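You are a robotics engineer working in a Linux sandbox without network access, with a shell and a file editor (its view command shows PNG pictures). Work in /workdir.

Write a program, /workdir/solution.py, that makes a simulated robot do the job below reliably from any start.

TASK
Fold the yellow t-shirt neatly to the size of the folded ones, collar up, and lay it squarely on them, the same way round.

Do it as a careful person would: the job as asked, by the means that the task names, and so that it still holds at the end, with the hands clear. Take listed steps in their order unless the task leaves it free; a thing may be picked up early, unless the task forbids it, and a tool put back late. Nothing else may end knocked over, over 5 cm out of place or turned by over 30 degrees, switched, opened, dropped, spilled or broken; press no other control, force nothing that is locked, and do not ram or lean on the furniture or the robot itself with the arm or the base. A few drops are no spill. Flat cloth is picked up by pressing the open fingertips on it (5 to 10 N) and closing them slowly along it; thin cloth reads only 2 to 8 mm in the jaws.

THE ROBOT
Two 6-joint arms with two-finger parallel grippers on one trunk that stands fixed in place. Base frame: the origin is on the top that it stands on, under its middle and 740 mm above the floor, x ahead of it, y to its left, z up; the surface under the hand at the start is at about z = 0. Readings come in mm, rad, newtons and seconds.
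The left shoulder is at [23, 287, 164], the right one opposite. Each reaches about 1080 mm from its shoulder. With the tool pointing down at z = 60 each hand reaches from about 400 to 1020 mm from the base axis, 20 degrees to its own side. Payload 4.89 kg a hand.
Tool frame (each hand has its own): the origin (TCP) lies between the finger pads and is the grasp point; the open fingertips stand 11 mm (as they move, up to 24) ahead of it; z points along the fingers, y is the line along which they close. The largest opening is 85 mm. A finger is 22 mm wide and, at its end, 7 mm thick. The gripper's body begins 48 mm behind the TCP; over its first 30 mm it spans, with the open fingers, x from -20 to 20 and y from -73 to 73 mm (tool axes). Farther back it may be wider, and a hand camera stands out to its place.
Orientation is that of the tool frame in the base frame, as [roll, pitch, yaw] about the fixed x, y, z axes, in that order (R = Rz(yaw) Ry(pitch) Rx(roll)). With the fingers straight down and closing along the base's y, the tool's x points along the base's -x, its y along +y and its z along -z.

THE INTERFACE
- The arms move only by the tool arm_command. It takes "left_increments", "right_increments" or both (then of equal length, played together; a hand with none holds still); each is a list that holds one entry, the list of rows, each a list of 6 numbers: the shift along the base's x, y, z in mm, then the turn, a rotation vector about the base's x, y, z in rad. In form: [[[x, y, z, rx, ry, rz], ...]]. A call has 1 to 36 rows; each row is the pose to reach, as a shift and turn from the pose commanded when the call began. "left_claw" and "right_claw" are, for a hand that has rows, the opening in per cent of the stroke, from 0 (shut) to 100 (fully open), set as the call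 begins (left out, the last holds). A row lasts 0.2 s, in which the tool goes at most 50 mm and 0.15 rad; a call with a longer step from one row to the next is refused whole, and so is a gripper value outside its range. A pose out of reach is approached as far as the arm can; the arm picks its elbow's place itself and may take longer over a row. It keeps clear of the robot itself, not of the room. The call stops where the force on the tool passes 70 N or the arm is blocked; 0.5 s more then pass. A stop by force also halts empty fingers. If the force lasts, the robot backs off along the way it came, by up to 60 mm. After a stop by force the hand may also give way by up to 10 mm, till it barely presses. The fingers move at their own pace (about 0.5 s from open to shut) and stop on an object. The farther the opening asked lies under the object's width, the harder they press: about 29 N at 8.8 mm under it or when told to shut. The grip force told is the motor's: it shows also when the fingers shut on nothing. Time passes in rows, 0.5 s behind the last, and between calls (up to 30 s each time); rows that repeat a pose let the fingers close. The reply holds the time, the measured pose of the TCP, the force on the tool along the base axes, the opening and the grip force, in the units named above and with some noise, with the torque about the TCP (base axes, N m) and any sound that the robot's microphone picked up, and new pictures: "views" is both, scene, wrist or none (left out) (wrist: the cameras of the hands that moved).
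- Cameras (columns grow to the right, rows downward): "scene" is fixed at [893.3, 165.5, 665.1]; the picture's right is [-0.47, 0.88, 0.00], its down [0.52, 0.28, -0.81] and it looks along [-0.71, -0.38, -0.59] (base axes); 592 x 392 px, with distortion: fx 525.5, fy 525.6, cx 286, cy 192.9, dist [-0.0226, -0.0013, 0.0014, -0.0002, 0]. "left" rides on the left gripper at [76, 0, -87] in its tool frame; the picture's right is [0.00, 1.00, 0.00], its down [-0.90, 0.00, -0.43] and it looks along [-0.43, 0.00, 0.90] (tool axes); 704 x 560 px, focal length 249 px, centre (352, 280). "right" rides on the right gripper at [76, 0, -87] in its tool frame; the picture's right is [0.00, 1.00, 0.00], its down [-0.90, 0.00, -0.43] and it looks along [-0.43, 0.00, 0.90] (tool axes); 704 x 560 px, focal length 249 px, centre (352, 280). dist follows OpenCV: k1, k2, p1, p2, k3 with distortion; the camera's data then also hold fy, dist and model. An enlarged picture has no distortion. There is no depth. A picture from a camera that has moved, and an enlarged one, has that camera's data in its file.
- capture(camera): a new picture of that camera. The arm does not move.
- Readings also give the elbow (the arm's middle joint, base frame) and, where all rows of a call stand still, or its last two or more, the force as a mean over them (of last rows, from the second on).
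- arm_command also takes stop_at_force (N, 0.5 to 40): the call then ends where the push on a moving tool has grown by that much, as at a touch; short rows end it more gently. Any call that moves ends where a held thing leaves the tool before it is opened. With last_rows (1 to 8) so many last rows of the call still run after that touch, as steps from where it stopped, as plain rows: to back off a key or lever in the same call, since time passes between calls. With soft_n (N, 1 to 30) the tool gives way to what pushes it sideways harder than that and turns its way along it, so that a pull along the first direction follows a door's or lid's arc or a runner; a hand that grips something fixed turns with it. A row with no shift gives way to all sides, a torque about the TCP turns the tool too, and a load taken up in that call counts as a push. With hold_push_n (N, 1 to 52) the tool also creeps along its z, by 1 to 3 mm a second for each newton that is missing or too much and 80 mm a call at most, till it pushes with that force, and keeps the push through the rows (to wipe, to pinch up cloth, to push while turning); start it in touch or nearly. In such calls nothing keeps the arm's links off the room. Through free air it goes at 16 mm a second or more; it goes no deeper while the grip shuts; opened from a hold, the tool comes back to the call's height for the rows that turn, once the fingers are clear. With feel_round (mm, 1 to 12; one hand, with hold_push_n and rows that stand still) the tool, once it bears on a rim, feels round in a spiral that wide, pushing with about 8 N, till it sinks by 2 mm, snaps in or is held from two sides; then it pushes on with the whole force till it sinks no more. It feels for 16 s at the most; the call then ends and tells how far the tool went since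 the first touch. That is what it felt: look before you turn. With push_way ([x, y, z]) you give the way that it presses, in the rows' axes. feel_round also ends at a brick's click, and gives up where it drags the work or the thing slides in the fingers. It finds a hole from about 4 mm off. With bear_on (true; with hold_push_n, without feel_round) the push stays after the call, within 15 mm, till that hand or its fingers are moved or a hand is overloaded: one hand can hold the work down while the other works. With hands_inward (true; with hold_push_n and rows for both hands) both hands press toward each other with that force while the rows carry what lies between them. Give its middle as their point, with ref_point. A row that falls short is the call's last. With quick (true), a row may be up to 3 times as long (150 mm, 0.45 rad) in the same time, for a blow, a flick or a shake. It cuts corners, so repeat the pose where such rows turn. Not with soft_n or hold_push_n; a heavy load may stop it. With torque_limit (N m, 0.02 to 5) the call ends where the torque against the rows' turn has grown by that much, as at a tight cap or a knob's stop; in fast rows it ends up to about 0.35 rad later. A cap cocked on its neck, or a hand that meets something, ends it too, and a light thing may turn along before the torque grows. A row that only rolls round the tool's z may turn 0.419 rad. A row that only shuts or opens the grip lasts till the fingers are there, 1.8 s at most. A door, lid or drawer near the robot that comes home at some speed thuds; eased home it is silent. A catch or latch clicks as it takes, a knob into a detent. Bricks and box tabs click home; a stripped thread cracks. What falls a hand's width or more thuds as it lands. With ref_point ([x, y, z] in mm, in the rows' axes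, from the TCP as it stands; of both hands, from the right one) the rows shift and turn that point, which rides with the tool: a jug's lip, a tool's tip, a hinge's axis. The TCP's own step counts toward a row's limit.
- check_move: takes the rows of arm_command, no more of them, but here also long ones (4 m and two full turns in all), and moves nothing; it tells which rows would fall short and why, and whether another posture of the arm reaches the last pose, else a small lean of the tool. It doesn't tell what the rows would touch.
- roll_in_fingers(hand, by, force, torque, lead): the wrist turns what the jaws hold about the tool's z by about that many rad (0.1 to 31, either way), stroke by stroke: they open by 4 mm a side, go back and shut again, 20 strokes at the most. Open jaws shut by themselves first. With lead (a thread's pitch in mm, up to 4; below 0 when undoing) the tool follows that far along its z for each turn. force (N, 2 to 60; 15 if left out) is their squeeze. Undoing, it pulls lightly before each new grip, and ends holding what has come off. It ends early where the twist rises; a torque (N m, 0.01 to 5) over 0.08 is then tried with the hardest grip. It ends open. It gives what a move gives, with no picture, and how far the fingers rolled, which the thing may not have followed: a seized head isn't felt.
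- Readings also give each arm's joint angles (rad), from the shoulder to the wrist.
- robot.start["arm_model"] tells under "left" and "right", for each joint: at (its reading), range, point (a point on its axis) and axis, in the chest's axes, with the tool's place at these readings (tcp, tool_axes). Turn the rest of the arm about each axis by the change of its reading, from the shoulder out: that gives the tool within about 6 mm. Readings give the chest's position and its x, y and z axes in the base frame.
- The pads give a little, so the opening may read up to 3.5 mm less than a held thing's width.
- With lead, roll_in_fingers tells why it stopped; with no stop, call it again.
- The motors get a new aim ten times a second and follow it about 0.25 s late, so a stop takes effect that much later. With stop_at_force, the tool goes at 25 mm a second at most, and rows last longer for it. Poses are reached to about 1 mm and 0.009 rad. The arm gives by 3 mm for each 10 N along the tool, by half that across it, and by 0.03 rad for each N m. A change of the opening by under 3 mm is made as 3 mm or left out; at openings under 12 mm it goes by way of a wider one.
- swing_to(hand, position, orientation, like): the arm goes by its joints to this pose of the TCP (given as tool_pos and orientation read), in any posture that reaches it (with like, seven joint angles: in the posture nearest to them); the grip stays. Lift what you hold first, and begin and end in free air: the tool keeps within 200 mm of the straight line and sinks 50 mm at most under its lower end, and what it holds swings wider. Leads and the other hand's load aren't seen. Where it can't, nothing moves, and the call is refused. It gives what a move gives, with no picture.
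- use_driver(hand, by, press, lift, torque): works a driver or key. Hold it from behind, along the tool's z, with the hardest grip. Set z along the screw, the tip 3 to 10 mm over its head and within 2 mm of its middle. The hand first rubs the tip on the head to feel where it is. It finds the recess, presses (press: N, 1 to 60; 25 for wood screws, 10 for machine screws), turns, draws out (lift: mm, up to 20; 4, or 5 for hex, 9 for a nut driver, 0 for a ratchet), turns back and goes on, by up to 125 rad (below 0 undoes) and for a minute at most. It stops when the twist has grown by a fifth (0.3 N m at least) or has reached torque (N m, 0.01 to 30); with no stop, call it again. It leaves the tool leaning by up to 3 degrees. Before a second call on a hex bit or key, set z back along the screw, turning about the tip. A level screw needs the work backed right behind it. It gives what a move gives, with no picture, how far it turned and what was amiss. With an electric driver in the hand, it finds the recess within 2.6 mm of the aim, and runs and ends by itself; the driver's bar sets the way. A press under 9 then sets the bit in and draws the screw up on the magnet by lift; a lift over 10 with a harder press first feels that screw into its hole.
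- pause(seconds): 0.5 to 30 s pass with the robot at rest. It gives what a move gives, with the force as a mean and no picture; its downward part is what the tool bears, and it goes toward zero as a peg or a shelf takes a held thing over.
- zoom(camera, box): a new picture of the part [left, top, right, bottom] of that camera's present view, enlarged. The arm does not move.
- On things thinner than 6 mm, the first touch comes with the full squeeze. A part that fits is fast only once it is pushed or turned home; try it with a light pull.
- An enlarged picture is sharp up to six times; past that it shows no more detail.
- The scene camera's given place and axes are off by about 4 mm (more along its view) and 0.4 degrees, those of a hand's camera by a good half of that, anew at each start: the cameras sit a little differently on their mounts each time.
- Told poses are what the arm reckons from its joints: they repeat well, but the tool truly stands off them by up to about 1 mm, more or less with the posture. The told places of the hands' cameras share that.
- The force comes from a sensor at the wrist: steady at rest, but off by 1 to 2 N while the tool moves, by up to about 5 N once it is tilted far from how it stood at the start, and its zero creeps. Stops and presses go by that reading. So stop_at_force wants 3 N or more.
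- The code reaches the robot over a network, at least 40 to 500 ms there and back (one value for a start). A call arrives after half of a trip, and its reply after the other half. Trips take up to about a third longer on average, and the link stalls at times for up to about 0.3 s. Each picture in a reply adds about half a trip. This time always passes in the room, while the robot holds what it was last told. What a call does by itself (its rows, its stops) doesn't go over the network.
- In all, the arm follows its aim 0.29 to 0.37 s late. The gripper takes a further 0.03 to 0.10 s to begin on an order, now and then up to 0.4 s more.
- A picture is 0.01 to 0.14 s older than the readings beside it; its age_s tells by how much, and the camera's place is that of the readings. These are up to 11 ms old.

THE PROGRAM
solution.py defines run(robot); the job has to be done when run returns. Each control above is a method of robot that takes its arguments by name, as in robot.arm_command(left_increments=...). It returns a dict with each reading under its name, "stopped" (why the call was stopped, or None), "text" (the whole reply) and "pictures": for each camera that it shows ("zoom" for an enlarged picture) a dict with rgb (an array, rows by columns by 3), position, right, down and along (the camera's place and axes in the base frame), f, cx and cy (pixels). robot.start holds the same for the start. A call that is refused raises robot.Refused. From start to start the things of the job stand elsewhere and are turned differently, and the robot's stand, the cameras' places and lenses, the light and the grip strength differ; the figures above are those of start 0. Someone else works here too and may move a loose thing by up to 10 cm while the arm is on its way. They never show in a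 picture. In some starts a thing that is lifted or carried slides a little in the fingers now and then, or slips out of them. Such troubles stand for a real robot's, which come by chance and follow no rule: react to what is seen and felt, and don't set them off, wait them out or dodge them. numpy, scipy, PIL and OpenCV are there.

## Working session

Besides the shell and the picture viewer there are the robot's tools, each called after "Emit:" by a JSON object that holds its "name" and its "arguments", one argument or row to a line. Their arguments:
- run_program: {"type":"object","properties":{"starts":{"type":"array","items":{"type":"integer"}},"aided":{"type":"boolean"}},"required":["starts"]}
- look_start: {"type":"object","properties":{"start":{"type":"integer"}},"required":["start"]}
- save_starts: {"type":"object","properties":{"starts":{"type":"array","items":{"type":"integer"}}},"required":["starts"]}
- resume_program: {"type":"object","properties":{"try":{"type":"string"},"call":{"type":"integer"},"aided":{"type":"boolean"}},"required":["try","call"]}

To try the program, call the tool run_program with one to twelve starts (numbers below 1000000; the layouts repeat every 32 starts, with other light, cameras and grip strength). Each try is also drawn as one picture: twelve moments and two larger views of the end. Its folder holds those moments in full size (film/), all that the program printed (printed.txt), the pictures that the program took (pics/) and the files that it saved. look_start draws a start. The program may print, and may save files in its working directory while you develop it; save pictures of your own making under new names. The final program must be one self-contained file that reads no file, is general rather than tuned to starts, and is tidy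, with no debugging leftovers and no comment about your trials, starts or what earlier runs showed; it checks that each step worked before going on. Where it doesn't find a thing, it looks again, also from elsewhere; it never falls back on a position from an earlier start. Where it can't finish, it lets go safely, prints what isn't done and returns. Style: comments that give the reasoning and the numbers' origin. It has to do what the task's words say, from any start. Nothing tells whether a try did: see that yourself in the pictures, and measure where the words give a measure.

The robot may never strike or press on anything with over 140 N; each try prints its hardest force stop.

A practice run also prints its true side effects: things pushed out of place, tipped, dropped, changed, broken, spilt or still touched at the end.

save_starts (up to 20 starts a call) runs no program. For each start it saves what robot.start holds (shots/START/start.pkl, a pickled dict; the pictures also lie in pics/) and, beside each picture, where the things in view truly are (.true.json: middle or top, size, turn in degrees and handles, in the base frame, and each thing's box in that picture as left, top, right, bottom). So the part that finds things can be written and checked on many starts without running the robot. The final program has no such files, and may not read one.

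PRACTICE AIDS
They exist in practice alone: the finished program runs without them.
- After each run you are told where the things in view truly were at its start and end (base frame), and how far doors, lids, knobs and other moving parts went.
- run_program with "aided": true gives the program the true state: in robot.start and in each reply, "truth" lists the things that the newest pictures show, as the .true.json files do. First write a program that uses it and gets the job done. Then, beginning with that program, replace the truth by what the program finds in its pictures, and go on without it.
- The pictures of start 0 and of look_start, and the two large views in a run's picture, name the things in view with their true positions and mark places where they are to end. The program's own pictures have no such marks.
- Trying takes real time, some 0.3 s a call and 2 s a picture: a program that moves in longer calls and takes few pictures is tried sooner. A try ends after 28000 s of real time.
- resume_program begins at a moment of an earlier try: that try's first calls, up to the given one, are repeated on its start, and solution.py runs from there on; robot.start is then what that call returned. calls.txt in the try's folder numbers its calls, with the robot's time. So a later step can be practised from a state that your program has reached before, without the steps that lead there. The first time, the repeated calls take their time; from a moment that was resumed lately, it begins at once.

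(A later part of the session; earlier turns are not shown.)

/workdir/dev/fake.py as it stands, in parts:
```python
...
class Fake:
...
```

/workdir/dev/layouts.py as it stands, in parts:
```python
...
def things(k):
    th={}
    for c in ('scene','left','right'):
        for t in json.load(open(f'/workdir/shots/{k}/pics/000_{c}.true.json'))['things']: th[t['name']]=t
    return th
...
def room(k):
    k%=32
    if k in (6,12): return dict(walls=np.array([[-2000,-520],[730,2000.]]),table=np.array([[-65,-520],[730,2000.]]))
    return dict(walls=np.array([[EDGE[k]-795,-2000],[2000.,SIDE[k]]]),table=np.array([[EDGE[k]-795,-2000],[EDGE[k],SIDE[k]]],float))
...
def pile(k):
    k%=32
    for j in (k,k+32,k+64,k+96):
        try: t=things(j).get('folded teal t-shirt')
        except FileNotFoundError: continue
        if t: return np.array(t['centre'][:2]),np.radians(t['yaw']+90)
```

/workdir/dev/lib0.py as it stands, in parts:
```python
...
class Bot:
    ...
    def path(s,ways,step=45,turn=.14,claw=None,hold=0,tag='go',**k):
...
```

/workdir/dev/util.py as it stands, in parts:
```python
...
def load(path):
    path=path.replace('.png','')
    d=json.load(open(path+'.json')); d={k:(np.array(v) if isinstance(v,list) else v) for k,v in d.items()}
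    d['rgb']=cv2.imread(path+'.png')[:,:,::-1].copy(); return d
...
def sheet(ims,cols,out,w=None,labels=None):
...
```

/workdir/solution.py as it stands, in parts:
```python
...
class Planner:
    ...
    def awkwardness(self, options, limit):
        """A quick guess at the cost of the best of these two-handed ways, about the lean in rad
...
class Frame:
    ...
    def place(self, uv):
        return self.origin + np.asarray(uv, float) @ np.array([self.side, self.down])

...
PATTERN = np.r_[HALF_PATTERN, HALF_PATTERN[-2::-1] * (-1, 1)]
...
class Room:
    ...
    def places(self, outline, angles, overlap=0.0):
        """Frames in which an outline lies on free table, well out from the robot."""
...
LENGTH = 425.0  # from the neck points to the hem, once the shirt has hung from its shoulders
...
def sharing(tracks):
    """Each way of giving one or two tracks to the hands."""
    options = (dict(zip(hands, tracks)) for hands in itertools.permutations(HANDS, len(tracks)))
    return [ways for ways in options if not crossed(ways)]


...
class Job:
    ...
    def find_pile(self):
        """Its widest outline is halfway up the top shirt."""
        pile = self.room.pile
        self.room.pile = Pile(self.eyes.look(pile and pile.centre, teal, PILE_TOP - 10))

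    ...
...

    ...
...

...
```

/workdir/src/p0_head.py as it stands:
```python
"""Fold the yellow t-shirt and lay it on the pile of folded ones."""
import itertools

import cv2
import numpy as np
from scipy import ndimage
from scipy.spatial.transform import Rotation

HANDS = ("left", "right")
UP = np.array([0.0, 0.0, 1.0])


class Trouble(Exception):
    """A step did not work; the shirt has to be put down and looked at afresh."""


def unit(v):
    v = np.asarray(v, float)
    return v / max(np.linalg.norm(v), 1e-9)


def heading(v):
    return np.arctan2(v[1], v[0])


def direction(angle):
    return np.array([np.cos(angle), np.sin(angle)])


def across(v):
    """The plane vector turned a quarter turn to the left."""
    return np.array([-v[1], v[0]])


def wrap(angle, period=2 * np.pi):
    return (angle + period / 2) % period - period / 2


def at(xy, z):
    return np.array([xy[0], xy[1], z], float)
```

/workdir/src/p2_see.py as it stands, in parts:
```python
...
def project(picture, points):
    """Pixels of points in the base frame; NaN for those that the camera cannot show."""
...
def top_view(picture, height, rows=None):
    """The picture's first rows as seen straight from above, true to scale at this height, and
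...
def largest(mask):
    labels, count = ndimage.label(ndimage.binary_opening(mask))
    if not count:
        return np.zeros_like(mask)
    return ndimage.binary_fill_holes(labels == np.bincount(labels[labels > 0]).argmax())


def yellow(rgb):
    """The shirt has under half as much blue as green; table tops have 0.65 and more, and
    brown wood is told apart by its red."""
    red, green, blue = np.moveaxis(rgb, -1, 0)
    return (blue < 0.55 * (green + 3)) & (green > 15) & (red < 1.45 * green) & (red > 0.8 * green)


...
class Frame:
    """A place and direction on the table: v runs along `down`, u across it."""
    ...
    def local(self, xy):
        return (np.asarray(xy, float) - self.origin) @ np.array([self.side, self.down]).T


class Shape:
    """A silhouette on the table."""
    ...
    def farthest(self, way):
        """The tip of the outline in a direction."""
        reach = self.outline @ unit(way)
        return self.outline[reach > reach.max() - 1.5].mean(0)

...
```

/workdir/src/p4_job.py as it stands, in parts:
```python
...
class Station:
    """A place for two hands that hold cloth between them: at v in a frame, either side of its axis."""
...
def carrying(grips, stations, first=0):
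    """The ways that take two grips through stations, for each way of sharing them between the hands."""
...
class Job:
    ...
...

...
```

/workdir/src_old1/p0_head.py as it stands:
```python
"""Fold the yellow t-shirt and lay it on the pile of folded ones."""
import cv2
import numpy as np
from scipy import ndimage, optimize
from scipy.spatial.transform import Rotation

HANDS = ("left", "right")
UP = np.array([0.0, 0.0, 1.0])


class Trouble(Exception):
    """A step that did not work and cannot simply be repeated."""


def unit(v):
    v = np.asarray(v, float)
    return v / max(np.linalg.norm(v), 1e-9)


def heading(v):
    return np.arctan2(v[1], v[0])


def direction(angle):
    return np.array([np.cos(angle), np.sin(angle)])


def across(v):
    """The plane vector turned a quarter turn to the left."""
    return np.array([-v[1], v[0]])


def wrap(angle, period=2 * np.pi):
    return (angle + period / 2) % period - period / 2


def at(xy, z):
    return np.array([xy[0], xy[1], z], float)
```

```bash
        self.hands.stay(hands, opening=opening)
        if sweep is not None:
            poses = {hand: self.hands.pose(hand) for hand in hands}
            self.hands.move({hand: [Pose(p.tip + at(30 * unit(sweep), 6), p.yaw, wish=p.lean)]
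                             for hand, p in poses.items()}, step=15)

    def stretch(self, span):
        """Draw the hands apart until the cloth is taut, at most to span. Returns their distance."""
        left, right = (self.hands.pose(hand) for hand in HANDS)
        middle, half = (left.tip + right.tip) / 2, span / 2 * unit(left.tip - right.tip)
        self.hands.move({"left": [Pose(middle + half, left.yaw, wish=left.lean)],
                         "right": [Pose(middle - half, right.yaw, wish=right.lean)]},
                        step=6, stop_at_force=3)
        return np.linalg.norm(self.hands.pose("left").tip - self.hands.pose("right").tip)

    def put_down(self):
        """After a mishap: trail whatever is still held down onto free table and let it go."""
        holding = [hand for hand in HANDS if self.hands.holds(hand)]
        try:
            if holding:
                poses = {hand: self.hands.pose(hand) for hand in holding}
                self.spot = self.goals[0][1].place((0, 200))
                shift = self.spot - np.mean([pose.tip[:2] for pose in poses.values()], 0)
                for hand in set(HANDS) - set(holding):
                    self.hands.travel({hand: parked(hand)})
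                self.hands.move({hand: [Pose(at(p.tip[:2] + shift / 2, max(p.tip[2], 150)), p.yaw),
                                        Pose(at(p.tip[:2] + shift, 60), p.yaw)]
                                 for hand, p in poses.items()})
        except Trouble:
            pass
        self.hands.stay(HANDS, opening=40)

    # ---- spreading the shirt out

    def fold_awkwardness(self, frame, limit=AWKWARD):
        """How hard the folds would be for the arms, with the shirt lying face down in this frame."""
        worst = self.planner.awkwardness(self.finish_options(frame), limit)
        for side in (1, -1):
            if worst < limit:
                tracks = [self.side_track(frame, side, uv)[2::6]
                          for uv in ((side * 229, 127), (side * 140, LENGTH - 18))]
                worst = max(worst, self.planner.awkwardness(sharing(tracks), limit))
        return worst

    def choose_goals(self):
        """Places for the folds, turned no more from the pile than two hands can turn the shirt."""
        facing = self.room.pile.frame.angle + np.pi
        angles = [angle for angle in TURNS if abs(wrap(angle - facing)) < np.radians(110)]
        outline = PATTERN * (1, LENGTH / 405)
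        for overlap in (0, 25):
            goals = [(self.fold_awkwardness(frame), frame)
                     for frame in self.room.places(outline, angles, overlap)]
            self.goals = sorted((goal for goal in goals if goal[0] < AWKWARD), key=lambda goal: goal[0])
            if self.goals:
                return
        raise Trouble("there is no room to fold the shirt")

    def lay_out(self, grips, choices, v, span, hang, drag):
        """Lift the shirt by two grips, stretch it and lay it out in the cheapest frame within reach.
        choices: (cost, frame) pairs. Returns False if none is within reach."""
        start, width = frame_of(grips), np.linalg.norm(grips[0].xy - grips[1].xy)
        slack = max(width, span - 70)
        ranked, least = [], np.inf
        for cost, frame in sorted(choices, key=lambda choice: choice[0]):
            limit = min(AWKWARD, least + 0.3 - cost)
            if limit > 0:
                options = carrying(grips, laying(frame, v, span, hang, drag)[::3], first=2)
                awkward = self.planner.awkwardness(options, limit)
                if awkward < limit:
                    ranked.append((cost + awkward, frame))
                    least = min(least, cost + awkward)
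        for _, frame in sorted(ranked, key=lambda choice: choice[0])[:8]:
            stations = [Station(start, 0, grips[0].floor + 130, width),
                        Station(frame, v + hang + drag + 20, hang + 35, slack)]
            stations += laying(frame, v, span, hang, drag)
            plan = self.hands.best_plan(carrying(grips, stations), together=[4])
            if plan:
                break
        else:
            return False
        if self.pinch(plan, 30, thick=any(grip.floor for grip in grips)):
            self.follow(plan.part(3, 4))
            slack = span - (self.stretch(span + 8) - 8)
            ways = plan.part(6)
            for left, right in zip(ways["left"], ways["right"]):
                inward = slack / 2 * unit(right.tip - left.tip)
                left.tip, right.tip = left.tip + inward, right.tip - inward
            self.follow(ways, step=40)
            self.let_go(HANDS)
            self.spot = frame.place((0, v + hang / 2))
        return True

    def lay_by_ends(self, shape, tried):
        """The two points of a heap that lie farthest apart are mostly corners of the shirt, and
        hanging from them it falls open. It is laid out along the table, away from the pile."""
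        chords = [[shape.farthest(sign * direction(angle)) for sign in (1, -1)] for angle in TURNS[:12]]
        chords.sort(key=lambda ends: -np.linalg.norm(ends[0] - ends[1]))
        towards_pile = np.pi / 2 * np.sign(self.room.pile.centre[1])
        outline = np.array([[-205, 0], [205, 0], [205, 80], [110, 320], [-110, 320], [-205, 80]])
        choices = [(0.6 * abs(wrap(frame.angle - towards_pile)), frame)
                   for frame in self.room.places(outline, TURNS, overlap=10)]
        for ends in chords[3 * (tried % 3):]:
            grips = []
            for end in ends:
                xy = end + 15 * unit(shape.centre - end)
                floor = PILE_TOP * (self.room.pile.distance(xy) < 5)
                grips.append(Grip(xy, heading(ends[0] - ends[1]), 30, floor))
            # The bulk of the heap is to trail, so that the side that was up stays up.
            if frame_of(grips).local(shape.centre)[1] < 0:
                grips.reverse()
            if self.lay_out(grips, choices, 0, 420, 345, 10):
                return
        raise Trouble("the shirt lies out of the arms' reach")

    def lay_by_shoulders(self, shape, frame):
        """Hanging from its shoulders the shirt straightens out. It goes to a place for folding, or
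        else is turned toward one as far as the arms can. Returns False if they cannot do either."""
        grips, v = [], np.interp(SHOULDER, *HALF_PATTERN[:7].T)
        for side in (1, -1):
            spot, inward = shape.nearest(frame.place((side * SHOULDER, v)))
            grips.append(Grip(spot + 13 * inward, heading(across(inward))))
        move = v + 12, 2 * SHOULDER + 10, LENGTH - v - 25, 30
        if self.lay_out(grips, self.goals, *move):
            return True
        wanted = self.goals[0][1].angle
        angles = [a for a in TURNS if abs(wrap(a - wanted)) < abs(wrap(frame.angle - wanted))]
        outline = np.clip(PATTERN, (-180, 0), (180, 330))
        return self.lay_out(grips, [(abs(wrap(place.angle - wanted)), place)
                                    for place in self.room.places(outline, angles, overlap=10)], *move)

    def spread(self):
        """Work on the shirt until it lies flat and face down. Returns its silhouette and frame."""
        by_ends = 0
        for _ in range(TUNE["spreads"]):
            shape = self.find_shirt()
            frame, misfit = on_neck(shape, fit_shirt(shape).frame)
            note("spread", area=shape.area, misfit=misfit, print=shape.print_area, at=frame.origin, angle=np.degrees(frame.angle))
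            if shape.area > 85000 and shape.print_area < 100:
                if misfit < 2.8 and lies_flat(shape, frame):
                    if self.fold_awkwardness(on_axis(shape, frame), AWKWARD + 0.2) < AWKWARD + 0.2:
                        return shape, frame
                if misfit < TUNE["misfit"] and self.lay_by_shoulders(shape, frame):
                    continue
            self.lay_by_ends(shape, by_ends)
            by_ends += 1
        raise Trouble("the shirt does not come to lie flat")

    # ---- folding

    def side_track(self, frame, side, uv, height=15):
        """The pinch gathers cloth and the bend uses some, which brings the fold 7 mm farther in."""
        mirror = side * (self.room.pile.width + 14) - uv[0]
        return folding(Grip(frame.place(uv), frame.angle + np.pi / 2, 8),
                       frame.place((mirror, uv[1])), height, TUNE["side_lean"])

    def fold_sides(self, shape, frame):
        """Fold each side over onto the back, by its sleeve and its hem corner, until nothing of
        it sticks out. Returns the silhouette and frame of the strip."""
        frame, half = on_axis(shape, frame), self.room.pile.width / 2
        for side, height in ((1, 15), (-1, 22)):
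            for attempt in range(4):
                local, spots = frame.local(shape.outline) * (side, 1), []
                upper, lower = local[local[:, 1] < 250], local[local[:, 1] >= 250]
                if upper[:, 0].max() > half + 24:
                    spots.append(upper[upper[:, 0] > upper[:, 0].max() - 2].mean(0) + (-17, 3))
                if lower[:, 0].max() > half + 24:
                    out = lower[lower[:, 0] > half + 18]
                    v = out[(out @ (1, 1)).argmax(), 1] - 18
                    spots.append(((side * shape.ends(frame, v=v)).max() - 12, v))
                note("side", side=side, spots=np.array(spots))
                if not spots:
                    break
                tracks = [self.side_track(frame, side, (side * u, v), height) for u, v in spots]
                plan = (self.hands.best_plan(sharing(tracks)) if len(tracks) == 1 or np.linalg.norm(
                    tracks[0][0].tip - tracks[1][0].tip) > 120 else None) or self.hands.best_plan(sharing(tracks[:1]))
                if attempt == 3 or not plan:
                    raise Trouble("a side cannot be folded in")
                if self.pinch(plan, 26):
                    self.follow(plan.part(3), step=32)
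                    self.let_go(list(plan.ways), sweep=-side * frame.side)
                shape = self.find_shirt(8)
                moved, misfit = on_neck(shape, frame)
                note("neck", misfit=misfit, shift=frame.local(moved.origin))
                if misfit < 2.8:
                    hem = frame.place((0, LENGTH))
                    frame = Frame(moved.origin, heading(hem - moved.origin))
        return shape, frame

    # ---- onto the pile

    def shoulder_grips(self, frame, shape=None):
        half = self.room.pile.width / 2 - 17
        return [Grip(frame.place((u, 12 + (shape.ends(frame, u=u)[0] if shape else 16))), frame.angle, 25)
                for u in (half, -half)]

    def s_stations(self, frame, grips, length):
        pile, span = self.room.pile, np.linalg.norm(grips[0].xy - grips[1].xy)
        back = Frame(pile.frame.origin, pile.frame.angle + np.pi)
        v = frame.local(frame_of(grips).origin)[1]
        hang, hem = length - v - 16, 2 * pile.length + 18 - length
        turn = pile.length + TUNE["over"]
        top = PILE_TOP + hang - (turn - hem)
        wish = lean_to(back.down, 30)
        return [Station(frame_of(grips), 30, 150, span), Station(frame_of(grips), 60, hang + 40, span),
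                Station(back, 25 - hem, PILE_TOP + hang + 40, span), Station(back, -hem, PILE_TOP + hang, span),
                Station(back, -turn, top, span),
                Station(back, -(turn + v) / 2 + 20, (top + PILE_TOP + 24) / 2 + 25, span, wish / 2),
                Station(back, -v - TUNE["short"], PILE_TOP + 24, span, wish)]

    def t_stations(self, grips, flip):
        pile, span = self.room.pile, np.linalg.norm(grips[0].xy - grips[1].xy)
        start = frame_of(grips)
        back = Frame(pile.frame.origin, pile.frame.angle + np.pi)
        hang, end = pile.length - 12, pile.length - TUNE["t_inset"]
        wish = lean_to(pile.frame.down, 30)
        return [Station(start, -50 * flip, 130, span), Station(start, -60 * flip, hang + 85, span),
                Station(back, 0, PILE_TOP + hang + 35, span), Station(back, -20, PILE_TOP + hang, span),
                Station(back, 20 - end, PILE_TOP + 35, span, wish), Station(back, -end, PILE_TOP + 16, span, wish)]

    def finish_options(self, frame):
        grips = self.shoulder_grips(frame)
        return carrying(grips, [Station(Frame(self.room.pile.centre, self.room.pile.frame.angle + np.pi), 0, 260, 150)], first=2)

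    def finish(self, shape, frame):
        pile = self.room.pile
        length = np.mean([shape.ends(frame, u=u)[1] for u in (-50, 0, 50)])
        note("strip", length=length, widths=np.array([shape.ends(frame, v=v) for v in (60, 150, 250, 380)]))
        mode = TUNE["finish"]
        if mode == "S":
            self.find_pile()
            grips = self.shoulder_grips(frame, shape)
            plan = self.hands.best_plan(carrying(grips, self.s_stations(frame, grips, length)), together=[5])
            if not plan or not self.pinch(plan, 32, thick=True):
                raise Trouble("the strip cannot be taken")
            self.follow(plan.part(3, 5), step=40, views="scene")
            self.follow(plan.part(6, 7), step=30, views="scene")
            self.follow(plan.part(8), step=30, views="scene")
            self.let_go(HANDS, sweep=-self.room.pile.frame.down)
        else:
            if mode == "X":
                us = shape.ends(frame, v=length - 25)[::-1] + (-18, 18)
                spots = [(u, shape.ends(frame, u=u)[1] - 11) for u in us]
                fold = pile.length + 10
            else:
                spots = [frame.local(grip.xy) for grip in self.shoulder_grips(frame, shape)]
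                fold = pile.length + 18
            tracks = [folding(Grip(frame.place((u, v)), frame.angle, 25), frame.place((u, 2 * fold - v)), 24, 35) for u, v in spots]
            plan = self.hands.best_plan(sharing(tracks))
            if not plan or not self.pinch(plan, 32, thick=True):
                raise Trouble("the strip cannot be taken")
            self.follow(plan.part(3), step=32)
            sign = 1 if mode == "X" else -1
            self.let_go(HANDS, sweep=-sign * frame.down)
            self.find_pile()
            self.spot = frame.place((0, fold - sign * 110))
            shape = self.find_shirt(15)
            v = shape.ends(frame, u=0)[(sign + 1) // 2]
            middle = shape.ends(frame, v=v - sign * 30).mean()
            note("package", v=shape.ends(frame, u=0), u=shape.ends(frame, v=v - sign * 30))
            opening, inset, closing, u = TUNE["t_grip"]
            grips = [Grip(frame.place((middle + s * u, shape.ends(frame, u=middle + s * u)[(sign + 1) // 2] - sign * inset)),
                          frame.angle + s * sign * np.radians(closing), 45) for s in (1, -1)]
            plan = self.hands.best_plan(carrying(grips, self.t_stations(grips, sign)), together=[5])
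            if not plan or not self.pinch(plan, opening, thick=True):
                raise Trouble("the package cannot be taken")
            self.follow(plan.part(3, 5), step=40, views="scene")
            self.follow(plan.part(6), step=30, views="scene")
            self.let_go(HANDS, opening, sweep=self.room.pile.frame.down if TUNE["t_sweep"] else None)
        self.spot = self.room.pile.centre

    def neat(self):
        pile = self.room.pile
        shape = self.find_shirt(PILE_TOP + 14)
        local = pile.frame.local(shape.outline)
        off = np.r_[local.min(0) - (-pile.width / 2, 0), local.max(0) - (pile.width / 2, pile.length)]
        note("result", off=off, fill=shape.area / np.prod(np.ptp(local, axis=0)), print=shape.print_area)
        return np.abs(off).max() < 20


def on_axis(shape, frame):
    """The frame turned so that it runs from the neck to the middle of the hem."""
    hem = np.mean([shape.ends(frame, v=v) for v in (320, 340, 360)])
    return Frame(frame.origin, frame.angle + np.arctan2(hem, 340))


def lies_flat(shape, frame):
    """Flat, the shirt covers 133 000 mm2, with both sleeves out and both hem corners in place."""
    if shape.area < 122000 or shape.ends(frame, u=0)[1] < 380:
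        return False
    frame = on_axis(shape, frame)
    spots = [(side * u, v) for side in (1, -1) for u, v in ((185, 125), (120, 385))]
    return sample(shape.depth, frame.place(spots)).min() > 0


def run(robot):
    job = Job(robot)
    job.find_pile()
    note("room", table=job.room.table, pile=job.room.pile.centre, angle=np.degrees(job.room.pile.frame.angle), size=np.array([job.room.pile.width, job.room.pile.length]))
    job.choose_goals()
    note("goals", n=len(job.goals), best=np.array([[c * 100, np.degrees(f.angle), *f.place((0, 207))] for c, f in job.goals[:3]]))
    try:
        job.finish(*job.fold_sides(*job.spread()))
        job.neat()
    except Trouble as why:
        print("not done:", why)
        note("trouble", why=why)
        job.put_down()
        job.find_shirt()
E
python3 - <<'E'
s=open('/workdir/src/p1_arm.py').read()
s=s.replace('''    def stay(self, hands''','''    def travel(self, goals):
        """Take empty hands up from the table and to poses: both at once, or else one by one."""
        ups = {}
        for hand in goals:
            pose = self.pose(hand)
            ups[hand] = Pose(at(pose.tip, max(pose.tip[2], min(pose.tip[2] + 110, 200))), pose.yaw)
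        ways = {hand: [ups[hand], goals[hand]] for hand in goals}
        if all(np.linalg.norm(self.pose(hand).tip - goals[hand].tip) < 5 for hand in goals):
            return
        if self.plan(ways).gap >= LEAST_GAP:
            stopped = self.move(ways, opening=40)
        else:
            stopped = self.move({hand: [pose] for hand, pose in ups.items()}, opening=40)
            order = sorted(goals, key=lambda hand: -self.plan({hand: [parked(hand)]}).gap)
            for hand, pose in [(hand, parked(hand)) for hand in order] + list(goals.items()):
                stopped = stopped or self.move({hand: [pose]})
        if stopped:
            raise Trouble(f"a move went wrong: {stopped}")

    def stay(self, hands''')
s=s.replace('''def between(a, b''','''def parked(hand):
    """Ahead of the hand's own shoulder, high enough to be out of the other hand's way."""
    return Pose((450, 340 if hand == "left" else -340, 330), 0)


def between(a, b''')
s=s.rstrip()+'\n\n\n'
open('/workdir/src/p1_arm.py','w').write(s)
s=open('/workdir/src/p3_room.py').read()
s=s.replace('''            hand, other, away = ("left", "right", -1) if centre[1] > 0 else ("right", "left", 1)
            self.hands.travel({hand: self.over(centre), other: Pose((450, 340 * away, 330), 0)})''','''            hand, other = HANDS if centre[1] > 0 else HANDS[::-1]
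            self.hands.travel({hand: self.over(centre), other: parked(other)})''')
open('/workdir/src/p3_room.py','w').write(s)
E
cat > dev/dev2.py <<'E'
# ---- development only
import time,json
LOG=open('log.txt','a')
def log(*a):
    print(*a,file=LOG,flush=True)
def note(tag,**k):
    f=lambda v: np.round(v).astype(int).tolist() if isinstance(v,np.ndarray) else round(float(v),1) if isinstance(v,(float,np.floating)) else v
    log('@',tag,' '.join(f'{a}={f(b)}' for a,b in k.items()),f'cpu={time.process_time()-CPU0:.0f}')
CPU0=time.process_time()
class Spy:
    def __init__(s,robot):
        s._r=robot; s.start=robot.start; s.Refused=robot.Refused; s.n=0; s.t0=time.time()
    def __getattr__(s,name):
        f=getattr(s._r,name)
        def call(**a):
            t=time.time(); r=f(**a); s.n+=1
            hs=[h for h in HANDS if h+'_increments' in a]
            n=len(a[hs[0]+'_increments'][0]) if hs else 0
            ex={k.replace('left_',''):(round(v) if isinstance(v,float) else v) for k,v in a.items() if 'increments' not in k and k not in('box','right_claw')}
            log(f"  #{s.n} {name[:4]} {n}r {ex} real {time.time()-t:.0f}/{time.time()-s.t0:.0f} t {r.get('time_s')}",*[f"| {h[0]} {np.round(r[h+'_tool_pos']).astype(int).tolist()} F{np.round(r[h+'_force']).astype(int).tolist()} o{r[h+'_opening']}" for h in hs],(r.get('stopped') or '')[:130])
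            if r.get('pictures') and r.get('truth'): log('   TRUTH',s.n,json.dumps([t for t in r['truth'] if 'blue' not in t['name']]))
            return r
        return call
_bp=Hands.best_plan
def _best_plan(self,options,together=()):
    p=_bp(self,options,together)
    if p: note('plan',gap=p.gap,cost=p.cost,yaw=np.degrees([[w[p.given[3]].yaw,w[-1].yaw] for w in p.ways.values()]),end=np.array([w[-1].tip for w in p.ways.values()]),lean=np.degrees([w[-1].lean for w in p.ways.values()]))
    else: note('noplan')
    return p
Hands.best_plan=_best_plan
_run=run
def run(robot):
    import traceback
    p=robot.start['pictures'].get('scene')
    k=None
    if p is not None:
        k=min(SCENES,key=lambda k:np.linalg.norm(np.subtract(SCENES[k],p['position'])))
        if np.linalg.norm(np.subtract(SCENES[k],p['position']))<1: TUNE.update(VARS.get(k,{}))
    log('variant',k,TUNE)
    try: _run(Spy(robot))
    except Exception as e:
        log(traceback.format_exc()); print('EXC',repr(e)[:100])
E
cat > dev/tune.py <<'E'
TUNE=dict(spreads=4,misfit=4.6,side_lean=20,finish='S',over=10,short=5,t_inset=18,t_grip=(40,8,0,70),t_sweep=1)
VARS={}
E
cat > dev/build.py <<'E'
import sys,glob,pickle,os,numpy as np
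parts=sorted(glob.glob('src/p*.py'))
dev='final' not in sys.argv
if dev: parts+=['dev/dev2.py','dev/tune.py']
src=''.join(open(p).read() for p in parts)
if dev:
    tp={int(os.path.basename(d)):np.round(pickle.load(open(d+'/start.pkl','rb'))['pictures']['scene']['position'],1).tolist() for d in glob.glob('shots/*')}
    src+=f'\nSCENES={tp}\n'
open('solution.py','w').write(src); compile(src,'solution.py','exec'); print('built',len(src.splitlines()),'lines')
E
cat > dev/fake.py <<'E'
# kinematic stand-in with a cartoon cloth: checks reach, call forms and program flow
import sys,os,time; sys.path.insert(0,'/workdir/dev')
import numpy as np,cv2
from scipy.spatial.transform import Rotation as R
import layouts as LY
from util import project,load
EXTRA={12:(np.array([229,-243.]),np.radians(-10)),4:(np.array([300,330.]),np.pi)}
def rot(a): return np.array([[np.cos(a),-np.sin(a)],[np.sin(a),np.cos(a)]])
HEAP=np.array([[0,0],[25,30],[60,110],[55,190],[0,246],[-60,240],[-128,200],[-120,120],[-60,60],[-30,10]],float)
OP1=np.array([[-215,-12],[215,-12],[225,60],[150,130],[95,215],[140,235],[125,335],[20,310],[-60,268],[-75,272],[-85,252],[-105,228],[-128,212],[-150,208],[-152,192],[-205,120],[-228,30]],float)
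class Fake:
    class Refused(Exception): pass
    def __init__(s,k,g):
        s.k=k; s.g=g; s.start=LY.start(k); s.r=dict(s.start); s.r['pictures']={}; s.room=LY.room(k); s.mingap=99
        t=LY.things(k)['yellow t-shirt']; C=np.array(t['corners'])[:,:2]; oc=np.array(t['own_corners'])[:,:2]
        i,j=max(((i,j) for i in range(4) for j in range(4)),key=lambda ij:np.linalg.norm(C[ij[0]]-C[ij[1]]))
        A,B=sorted([C[i],C[j]],key=lambda p:np.linalg.norm(oc[2:]-p,axis=1).min()); s.A=A
        s.poly=g['Frame'](A,g['heading'](B-A)).place(HEAP); s.state='heap'; s.z=4; s.print=None
        pc,pa=LY.pile(k) or EXTRA[k%32]; s.T=g['Frame'](pc-109*g['direction'](pa+np.pi),pa+np.pi); s.held=None
    def tip(s,h):
        return np.array(s.r[h+'_tool_pos'])+24*R.from_euler('xyz',s.r[h+'_orientation']).as_matrix()[:,2]
    def arm_command(s,**a):
        r=dict(s.r); g=s.g; F=g['Frame']; hs=[h for h in('left','right') if h+'_increments' in a]
        assert len({len(a[h+'_increments'][0]) for h in hs})==1
        for h in hs:
            rows=np.array(a[h+'_increments'][0]); assert 1<=len(rows)<=36
            assert np.linalg.norm(np.diff(np.r_[[[0]*6],rows][:,:3],axis=0),axis=1).max()<=50
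            Q=R.from_rotvec(np.r_[[[0]*3],rows[:,3:]]); assert (Q[1:]*Q[:-1].inv()).magnitude().max()<=.15
            r[h+'_tool_pos']=(r[h+'_tool_pos']+rows[-1,:3]).tolist(); r[h+'_orientation']=(Q[-1]*R.from_euler('xyz',r[h+'_orientation'])).as_euler('xyz').tolist()
            if h+'_claw' in a: r[h+'_opening']=max(a[h+'_claw']*.85,2.3)
        r['time_s']=round(r['time_s']+.2*len(rows)+.8,1); r['stopped']=None; s.r=r
        c=a.get(hs[0]+'_claw')
        if c==0: s.held={h:s.tip(h)[:2] for h in hs}
        elif c and s.held: s.drop({h:s.tip(h)[:2] for h in s.held}); s.held=None
        return r
    def drop(s,now):
        g=s.g; F=g['Frame']; a=np.array(list(s.held.values())); b=np.array(list(now.values())); P=g['PATTERN']*(1,425/405)
        if s.T.local(b.mean(0))[1]>-20 and abs(s.T.local(b.mean(0))[0])<30 and s.state in('folding',):
            s.poly=s.T.place([[-92,10],[92,10],[92,220],[-92,220]]); s.z=56; return
        if s.state=='heap':
            i=np.linalg.norm(a-s.A,axis=1).argmin(); d=g['heading'](b[1-i]-b[i])
            s.poly=b.mean(0)+OP1[:,:1]*g['direction'](d)+OP1[:,1:]*g['direction'](d-np.pi/2); s.state='op1'
            s.F=F(b.mean(0)-127*g['direction'](d)+244*g['direction'](d-np.pi/2),d+np.radians(42))
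            Q=s.F.place(P); n=g['direction'](d-np.pi/2); t=(Q-b.mean(0))@n; s.poly=Q-np.minimum(t+12,0)[:,None]*n
            Q=s.F.place(g['spaced'](P,4)[0]); t=(Q-b.mean(0))@n; s.poly=Q-np.minimum(t+12,0)[:,None]*n
        elif s.state=='op1' or abs(s.F.local(a.mean(0))[0])<30 and s.state=='flat':
            i=s.F.local(a)[:,0].argmax(); ang=g['heading'](b[i]-b[1-i])-np.pi/2
            s.F=F(b.mean(0)-75*g['direction'](ang),ang); s.poly=s.F.place(g['spaced'](P,4)[0]); s.state='flat'
        else:
            L=s.F.local(s.poly); p,q=s.F.local(a.mean(0)),s.F.local(b.mean(0)); m=(p+q)/2; s.state='folding'
            if abs(p[0]-q[0])>abs(p[1]-q[1]): L[:,0]=np.minimum(L[:,0],m[0]-7) if p[0]>q[0] else np.maximum(L[:,0],m[0]+7)
            elif p[1]>q[1]: L[:,1]=np.minimum(L[:,1],m[1]-8)
            else: L[:,1]=2*m[1]-np.minimum(L[:,1],m[1]-8)
            s.poly=s.F.place(L)
    def pic(s,h,box=None):
        ax=R.from_euler('xyz',s.r[h+'_orientation']).as_matrix()
        c=dict(position=s.r[h+'_tool_pos']+ax@[76,0,-87],right=ax@[0,1,0],down=ax@[-.9024,0,-.4309],along=ax@[-.4309,0,.9024],f=249.,cx=352.,cy=280.); W,H=704,560
        if box:
            z=704/(box[2]-box[0]); c.update(f=249*z,cx=(352-box[0])*z,cy=(280-box[1])*z); H=int((box[3]-box[1])*z)
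        im=np.full((H,W,3),(90,85,80),np.uint8)
        def fill(P,z,col):
            uv=project(c,np.c_[P,np.full(len(P),z)]); uv=uv[np.isfinite(uv).all(1)]
            cv2.fillPoly(im,[np.round(np.clip(uv,-2e4,2e4)*16).astype(np.int32)],col,cv2.LINE_AA,4)
        t=np.clip(s.room['table'],(-150,-1200),(2000,1200))
        for e,col in((8,(40,30,20)),(0,(170,168,155))): fill(np.array([[t[0,0],t[0,1]-e],[t[1,0]+e,t[0,1]-e],[t[1,0]+e,t[1,1]+e],[t[0,0],t[1,1]+e]]),0,col)
        fill(s.T.place([[-89,22],[-51,0],[-30,12],[30,12],[51,0],[89,22],[89,216],[-89,216]]),32,(10,100,110)); fill(s.poly,s.z,(180,150,25))
        c['rgb']=im; return c
    def zoom(s,camera,box): return dict(pictures={'zoom':s.pic(camera,box)})
    def capture(s,camera): return dict(pictures={camera:s.pic(camera)})
if __name__=='__main__':
    src=open('/workdir/solution.py').read(); tune={}
    args=[a for a in sys.argv[1:] if '=' not in a]
    for a in sys.argv[1:]:
        if '=' in a: tune.update(eval('dict('+a+')'))
    for k in args:
        d=f'/workdir/tmp/f{k}'; os.makedirs(d,exist_ok=True); os.chdir(d)
        if os.path.exists('log.txt'): os.remove('log.txt')
        g={}; exec(compile(src,'solution.py','exec'),g); g.get('TUNE',{}).update(tune); t=time.time(); f=Fake(int(k),g); g['run'](f)
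        L=open('log.txt').read().splitlines() if os.path.exists('log.txt') else []
        print(k,f'{time.time()-t:.0f}s sim {f.r["time_s"]:.0f}',[l.split('angle=')[1].split('.')[0] for l in L if l.startswith('@ spread')][1:],'cost',[l.split('cost=')[1].split()[0] if 'cost=' in l else 'X' for l in L if l.startswith(('@ plan','@ noplan'))],[l[:60] for l in L if l.startswith(('@ result','@ trouble'))] or L[-1:],flush=True)
E
python3 dev/build.py && OMP_NUM_THREADS=1 python3 dev/fake.py 0; grep -v '^  #' tmp/f0/log.txt | cut -c1-220
```

```text
built 1253 lines
EXC Trouble('there is no room to fold the shirt')
0 3s sim 4 [] cost [] ['']
variant 0 {'spreads': 4, 'misfit': 4.6, 'side_lean': 20, 'finish': 'S', 'over': 10, 'short': 5, 't_inset': 18, 't_grip': (40, 8, 0, 70), 't_sweep': 1}
@ room table=[[-220, -900], [558, 524]] pile=[279, 293] angle=32.0 size=[184, 221] cpu=2
Traceback (most recent call last):
  File "solution.py", line 1247, in run
    try: _run(Spy(robot))
         ~~~~^^^^^^^^^^^^
  File "solution.py", line 1198, in run
    job.choose_goals()
    ~~~~~~~~~~~~~~~~^^
  File "solution.py", line 955, in choose_goals
    raise Trouble("there is no room to fold the shirt")
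Trouble: there is no room to fold the shirt
```

```bash
cd /workdir; wc -l src/*; cat > dev/dbg.py <<'E'
import sys,os; sys.path.insert(0,'/workdir/dev')
from fake import *
src=open('/workdir/solution.py').read(); os.chdir('/workdir/tmp')
G={}; exec(compile(src,'solution.py','exec'),G); globals().update({k:v for k,v in G.items() if k not in('project','__name__')})
f=Fake(int(sys.argv[1]),G); job=Job(f); job.find_pile()
E
cat > tmp/d1.py <<'E'
exec(open('/workdir/dev/dbg.py').read())
P=list(job.room.places(PATTERN*(1,LENGTH/405),np.radians([180,225]))); print(len(P))
for F in P[::3]:
    print(round(np.degrees(F.angle)),F.place((0,207)).round(),job.planner.awkwardness(job.finish_options(F),9),[job.planner.awkwardness(sharing([job.side_track(F,s,uv)[2::6] for uv in((s*229,127),(s*140,407))]),9) for s in(1,-1)])
E
python3 tmp/d1.py 0
```

```text
   42 src/p0_head.py
  391 src/p1_arm.py
  222 src/p2_see.py
  117 src/p3_room.py
  435 src/p4_job.py
 1207 total
14
180 [ 345. -200.] 1.18817872709945 [np.float64(0.6693496283383382), 0.0]
180 [ 345. -125.] 1.18817872709945 [np.float64(1.5575097299118323), np.float64(0.12997723130614325)]
180 [345. -50.] 1.18817872709945 [np.float64(0.14622290795776552), np.float64(0.13962634015954636)]
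225 [ 324. -206.] 1.18817872709945 [np.float64(0.4188790204786391), np.float64(0.8120057650296112)]
225 [ 324. -131.] 1.18817872709945 [np.float64(0.2792526803190927), np.float64(0.2792526803190927)]
```

```bash
cd /workdir; python3 - <<'E'
s=open('src/p4_job.py').read()
s=s.replace('''        grips = self.shoulder_grips(frame)
        return carrying(grips, [Station(Frame(self.room.pile.centre, self.room.pile.frame.angle + np.pi), 0, 260, 150)], first=2)
''','''        over_pile = Station(Frame(self.room.pile.centre, self.room.pile.frame.angle + np.pi), 0, 260, 150)
        return [{hand: way[:1] for hand, way in ways.items()}
                for ways in carrying(self.shoulder_grips(frame), [over_pile], first=2)]
''')
open('src/p4_job.py','w').write(s)
E
python3 dev/build.py && OMP_NUM_THREADS=1 python3 dev/fake.py 0; grep -v '^  #' tmp/f0/log.txt | cut -c1-220
```

```text
built 1254 lines
0 9s sim 121 ['222', '224'] cost ['0.4', '0.7', '0.3', '0.5', '0.9'] ['@ result off=[0, 11, 1, 2] fill=1.0 print=0.0 cpu=9']
variant 0 {'spreads': 4, 'misfit': 4.6, 'side_lean': 20, 'finish': 'S', 'over': 10, 'short': 5, 't_inset': 18, 't_grip': (40, 8, 0, 70), 't_sweep': 1}
@ room table=[[-220, -900], [558, 524]] pile=[279, 293] angle=32.0 size=[184, 221] cpu=1
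@ goals n=50 best=[[4, 180, 345, -25], [15, 180, 345, -50], [28, 225, 324, -131]] cpu=3
@ spread area=32156.0 misfit=223.8 print=0.0 at=[1179, -16] angle=352.2 cpu=4
@ plan gap=18.2 cost=0.4 yaw=[[55, -90], [55, -90]] end=[[557, -188, 10], [137, -188, 10]] lean=[[0, 0], [-7, 4]] cpu=4
@ spread area=118136.0 misfit=0.7 print=0.0 at=[474, 56] angle=222.7 cpu=5
@ plan gap=19.0 cost=0.7 yaw=[[-101, -98], [3, 5]] end=[[296, 106, 10], [536, -135, 10]] lean=[[0, 0], [0, 0]] cpu=6
@ spread area=140592.0 misfit=0.8 print=0.0 at=[469, 39] angle=224.3 cpu=6
@ side side=1 spots=[[227, 134], [141, 405]] cpu=6
@ plan gap=19.2 cost=0.3 yaw=[[45, 45], [45, 45]] end=[[353, -36, 15], [223, -288, 15]] lean=[[-14, -14], [-24, 0]] cpu=7
@ neck misfit=0.6 shift=[0, 2] cpu=7
@ side side=1 spots=[] cpu=7
@ side side=-1 spots=[[224, 134], [139, 404]] cpu=7
@ plan gap=18.6 cost=0.5 yaw=[[45, 45], [45, 45]] end=[[391, -75, 22], [140, -207, 22]] lean=[[14, 14], [-8, 14]] cpu=7
@ neck misfit=0.7 shift=[0, 0] cpu=7
@ side side=-1 spots=[] cpu=7
@ strip length=422.3 widths=[[-92, 92], [-92, 92], [-92, 92], [-92, 92]] cpu=7
@ plan gap=16.6 cost=0.9 yaw=[[-45, -58], [135, 122]] end=[[172, 315, 66], [253, 187, 66]] lean=[[16, 28], [28, -16]] cpu=9
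@ result off=[0, 11, 1, 2] fill=1.0 print=0.0 cpu=9
```

```bash
cd /workdir; export OMP_NUM_THREADS=1; (python3 dev/fake.py $(seq 1 16) > tmp/f1.txt 2>&1 & python3 dev/fake.py $(seq 17 31) > tmp/f2.txt 2>&1; wait); cat tmp/f1.txt tmp/f2.txt | grep -v "^not done" | cut -c1-200
```

```text
1 12s sim 135 ['27', '104'] cost ['0.6', '1.2', '0.4', '0.0', '0.9'] ['@ result off=[0, 12, 0, 2] fill=1.0 print=0.0 cpu=12']
EXC Trouble('the arms have no room for a move')
2 13s sim 131 ['42', '89'] cost ['0.6', '1.1', '0.3', '0.0', '2.2'] ['@ trouble why=the arms have no room for a move cpu=13']
3 13s sim 105 ['57', '89'] cost ['0.7', '0.9', '0.3', '0.0', 'X'] ['@ trouble why=the strip cannot be taken cpu=12']
4 8s sim 133 ['222', '104'] cost ['0.4', '0.3', '0.4', '0.0', '1.1'] ['@ result off=[-1, 13, 1, 3] fill=1.0 print=0.0 cpu=8']
EXC Trouble('the arms have no room for a move')
5 13s sim 135 ['42', '104'] cost ['1.1', '1.9', '0.6', '0.1', '1.5'] ['@ trouble why=the arms have no room for a move cpu=12']
EXC Trouble('the arms have no room for a move')
6 9s sim 128 ['222', '74'] cost ['0.3', '0.4', '0.3', '0.4', '1.7'] ['@ trouble why=the arms have no room for a move cpu=9']
7 10s sim 160 ['12', '60', '285'] cost ['0.4', '0.6', '0.7', '0.0', '1.4', '0.6'] ['@ result off=[-1, 12, 1, 2] fill=1.0 print=0.0 cpu=10']
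8 11s sim 131 ['357', '89'] cost ['0.6', 'X', '1.4', '0.5', '0.0', '1.1'] ['@ result off=[-1, 11, 1, 2] fill=1.0 print=0.0 cpu=11']
9 12s sim 132 ['12', '74'] cost ['0.6', '0.9', 'X', '1.3', '0.0', '1.0'] ['@ result off=[-1, 11, 1, 2] fill=1.0 print=0.0 cpu=12']
10 14s sim 137 ['42', '89'] cost ['0.6', '1.1', '0.3', '0.0', '2.2'] ['@ result off=[-1, 11, 0, 2] fill=1.0 print=0.0 cpu=13']
11 9s sim 137 ['357', '255'] cost ['0.6', '0.6', '0.1', '0.6', '1.2'] ['@ result off=[-1, 10, 1, 1] fill=1.0 print=0.0 cpu=9']
12 8s sim 105 ['222', '74'] cost ['0.3', '0.4', '0.3', '0.4', 'X'] ['@ trouble why=the strip cannot be taken cpu=8']
13 9s sim 134 ['222', '89'] cost ['0.6', '0.3', '0.5', '0.0', '0.9'] ['@ result off=[-1, 11, 1, 2] fill=1.0 print=0.0 cpu=9']
14 18s sim 166 ['12', '60', '270'] cost ['X', 'X', 'X', 'X', 'X', 'X', 'X', 'X', 'X', 'X', 'X', 'X', 'X', 'X', 'X', 'X', '0.6', 'X', 'X', 'X', 'X', 'X', 'X', 'X', 'X', '0.6', '1.2', '0.9', 'X', '0.9',
15 10s sim 132 ['222', '89'] cost ['0.4', '0.3', '0.6', '0.0', '1.2'] ['@ result off=[-1, 11, 1, 2] fill=1.0 print=0.0 cpu=10']
EXC Trouble('the arms have no room for a move')
16 11s sim 135 ['42', '104'] cost ['0.9', '1.9', '0.6', '0.1', '1.8'] ['@ trouble why=the arms have no room for a move cpu=10']
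17 16s sim 161 ['357', '104', '104'] cost ['0.6', 'X', 'X', 'X', 'X', 'X', 'X', 'X', 'X', '1.8', '1.0', '0.4', '0.0', '1.1'] ['@ trouble why=the arms have no room for a move cpu=15']
18 11s sim 133 ['222', '104'] cost ['0.4', '0.1', '0.4', '0.0', '1.0'] ['@ result off=[-1, 11, 1, 3] fill=1.0 print=0.0 cpu=11']
19 13s sim 130 ['12', '74'] cost ['0.6', '0.9', 'X', '1.3', '0.0', '0.7'] ['@ result off=[0, 11, 0, 2] fill=1.0 print=0.0 cpu=13']
20 9s sim 111 ['222', '209'] cost ['1.2', '1.1', '0.4', '1.6', 'X'] ['@ trouble why=the strip cannot be taken cpu=8']
21 16s sim 139 ['12', '74'] cost ['0.6', '0.9', 'X', '1.3', '0.0', '0.9'] ['@ result off=[0, 11, 1, 2] fill=1.0 print=0.0 cpu=15']
22 10s sim 130 ['222', '104'] cost ['0.4', '0.1', '0.4', '0.0', '0.9'] ['@ result off=[-1, 11, 1, 1] fill=1.0 print=0.0 cpu=10']
23 11s sim 111 ['42', '104'] cost ['0.9', '1.8', '0.6', '0.1', 'X'] ['@ trouble why=the strip cannot be taken cpu=11']
24 12s sim 105 ['27', '89'] cost ['X', 'X', 'X', 'X', 'X', 'X', 'X', 'X', 'X', 'X', 'X', 'X', 'X', 'X', 'X', 'X', '1.7', 'X', '1.2', '0.6', '0.0', 'X'] ['@ trouble why=the strip cannot be taken cpu=12
25 9s sim 134 ['357', '255'] cost ['0.6', 'X', '1.3', '0.3', '0.6', '1.1'] ['@ result off=[-1, 12, 1, 1] fill=1.0 print=0.0 cpu=9']
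26 8s sim 127 ['222', '134'] cost ['0.4', '1.1', '0.9', '0.2', '0.9'] ['@ result off=[0, 11, 1, 2] fill=1.0 print=0.0 cpu=8']
EXC Trouble('the arms have no room for a move')
27 8s sim 117 ['222', '240'] cost ['0.4', '0.3', '0.2', '0.3', '1.6'] ['@ trouble why=the arms have no room for a move cpu=8']
28 7s sim 123 ['222', '239'] cost ['1.5', '0.8', '0.4', '0.7', '0.7'] ['@ result off=[-1, 12, 1, 1] fill=1.0 print=0.0 cpu=7']
29 9s sim 131 ['222', '134'] cost ['0.6', '1.1', '0.9', '0.2', '0.9'] ['@ result off=[-1, 11, 1, 2] fill=1.0 print=0.0 cpu=9']
30 18s sim 140 ['42', '89'] cost ['0.6', '1.1', '0.3', '0.0', '2.2'] ['@ result off=[-1, 11, 1, 1] fill=1.0 print=0.0 cpu=18']
31 9s sim 130 ['357', '255'] cost ['0.6', 'X', '1.3', '0.3', '0.6', '1.0'] ['@ result off=[0, 10, 1, 2] fill=1.0 print=0.0 cpu=9']
```

```bash
cd /workdir; cat > dev/t_heap2.py <<'E'
import sys; sys.path.insert(0,'dev')
from layouts import things
from util import *
exec(open('src/p0_head.py').read()+open('src/p2_see.py').read())
ims=[];lab=[]
for k in (0,13,15,17,18,19,21,25):
    c=load(f'runs/006_start{k}/pics/002_zoom.png'); t=things(k)['yellow t-shirt']; C=np.array(t['corners'])[:,:2]; oc=np.array(t['own_corners'])[:,:2]
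    i,j=max(((i,j) for i in range(4) for j in range(4)),key=lambda ij:np.linalg.norm(C[ij[0]]-C[ij[1]]))
    A,B=sorted([C[i],C[j]],key=lambda p:np.linalg.norm(oc[2:]-p,axis=1).min()); F=Frame(A,heading(B-A))
    rgb,seen=top_view(c,12); S=Shape(largest(yellow(rgb)&seen),rgb)
    ch=[[S.farthest(s*direction(a)) for s in (1,-1)] for a in np.radians(np.arange(0,180,5))]; ch.sort(key=lambda e:-np.linalg.norm(e[0]-e[1]))
    print(k,S.area,F.local(S.centre).round(),'cam',F.local(c['position'][:2]).round(),[(round(np.linalg.norm(e[0]-e[1])),F.local(e).round().astype(int).tolist()) for e in ch[:12:3]])
    U,V=np.meshgrid(np.arange(-170,110,.7),np.arange(-30,290,.7)); P=F.place(np.stack([U,V],-1))
    uv=np.nan_to_num(project(c,np.dstack([P,0*U+12])),nan=-9).astype(np.float32); im=cv2.remap(c['rgb'],uv[...,0],uv[...,1],cv2.INTER_LINEAR)
    im=np.clip(im*(200/np.percentile(im,95)),0,255).astype(np.uint8)
    for p,col in [(A,(255,0,0)),(B,(255,0,0))]+[(q,(0,0,255)) for q in oc]:
        u,v=F.local(p); cv2.circle(im,(int((u+170)/.7),int((v+30)/.7)),3,col,-1)
    ims.append(im); lab.append(k)
    if k==0: np.save('tmp/heap.npy',F.local(S.outline[::4]))
sheet(ims[:4],4,'tmp/a.png',labels=lab)
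E
python3 dev/t_heap2.py
```

```text
0 34616.0 [-25. 138.] cam [-81. 147.] [(266, [[12, 4], [-121, 235]]), (266, [[11, 3], [-120, 235]]), (265, [[17, 8], [-123, 234]]), (264, [[5, 2], [-117, 236]])]
13 34448.0 [-26. 139.] cam [-96. 190.] [(266, [[10, 5], [-122, 236]]), (265, [[10, 5], [-121, 236]]), (265, [[9, 5], [-119, 236]]), (254, [[39, 41], [-124, 234]])]
15 33572.0 [-24. 139.] cam [-72. 130.] [(263, [[11, 6], [-120, 233]]), (262, [[10, 5], [-118, 234]]), (261, [[19, 12], [-121, 233]]), (258, [[24, 19], [-121, 233]])]
17 34400.0 [-23. 137.] cam [-91. 210.] [(267, [[15, 5], [-122, 235]]), (266, [[16, 7], [-122, 235]]), (266, [[12, 4], [-120, 235]]), (262, [[7, 4], [-117, 235]])]
18 34580.0 [-29. 137.] cam [-157.  194.] [(262, [[15, 12], [-125, 233]]), (262, [[15, 12], [-124, 234]]), (261, [[16, 14], [-126, 233]]), (251, [[56, 61], [-128, 232]])]
19 33840.0 [-23. 137.] cam [-24. 174.] [(264, [[11, 4], [-118, 234]]), (263, [[16, 8], [-119, 234]]), (263, [[21, 12], [-119, 234]]), (249, [[47, 48], [-119, 234]])]
21 35096.0 [-26. 140.] cam [-74. 264.] [(269, [[16, 9], [-124, 239]]), (269, [[9, 5], [-123, 240]]), (267, [[7, 5], [-121, 240]]), (252, [[57, 64], [-124, 239]])]
25 35308.0 [-26. 133.] cam [-141.  240.] [(271, [[12, -1], [-124, 233]]), (270, [[11, -1], [-123, 233]]), (269, [[16, 3], [-126, 232]]), (259, [[38, 31], [-126, 232]])]
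```

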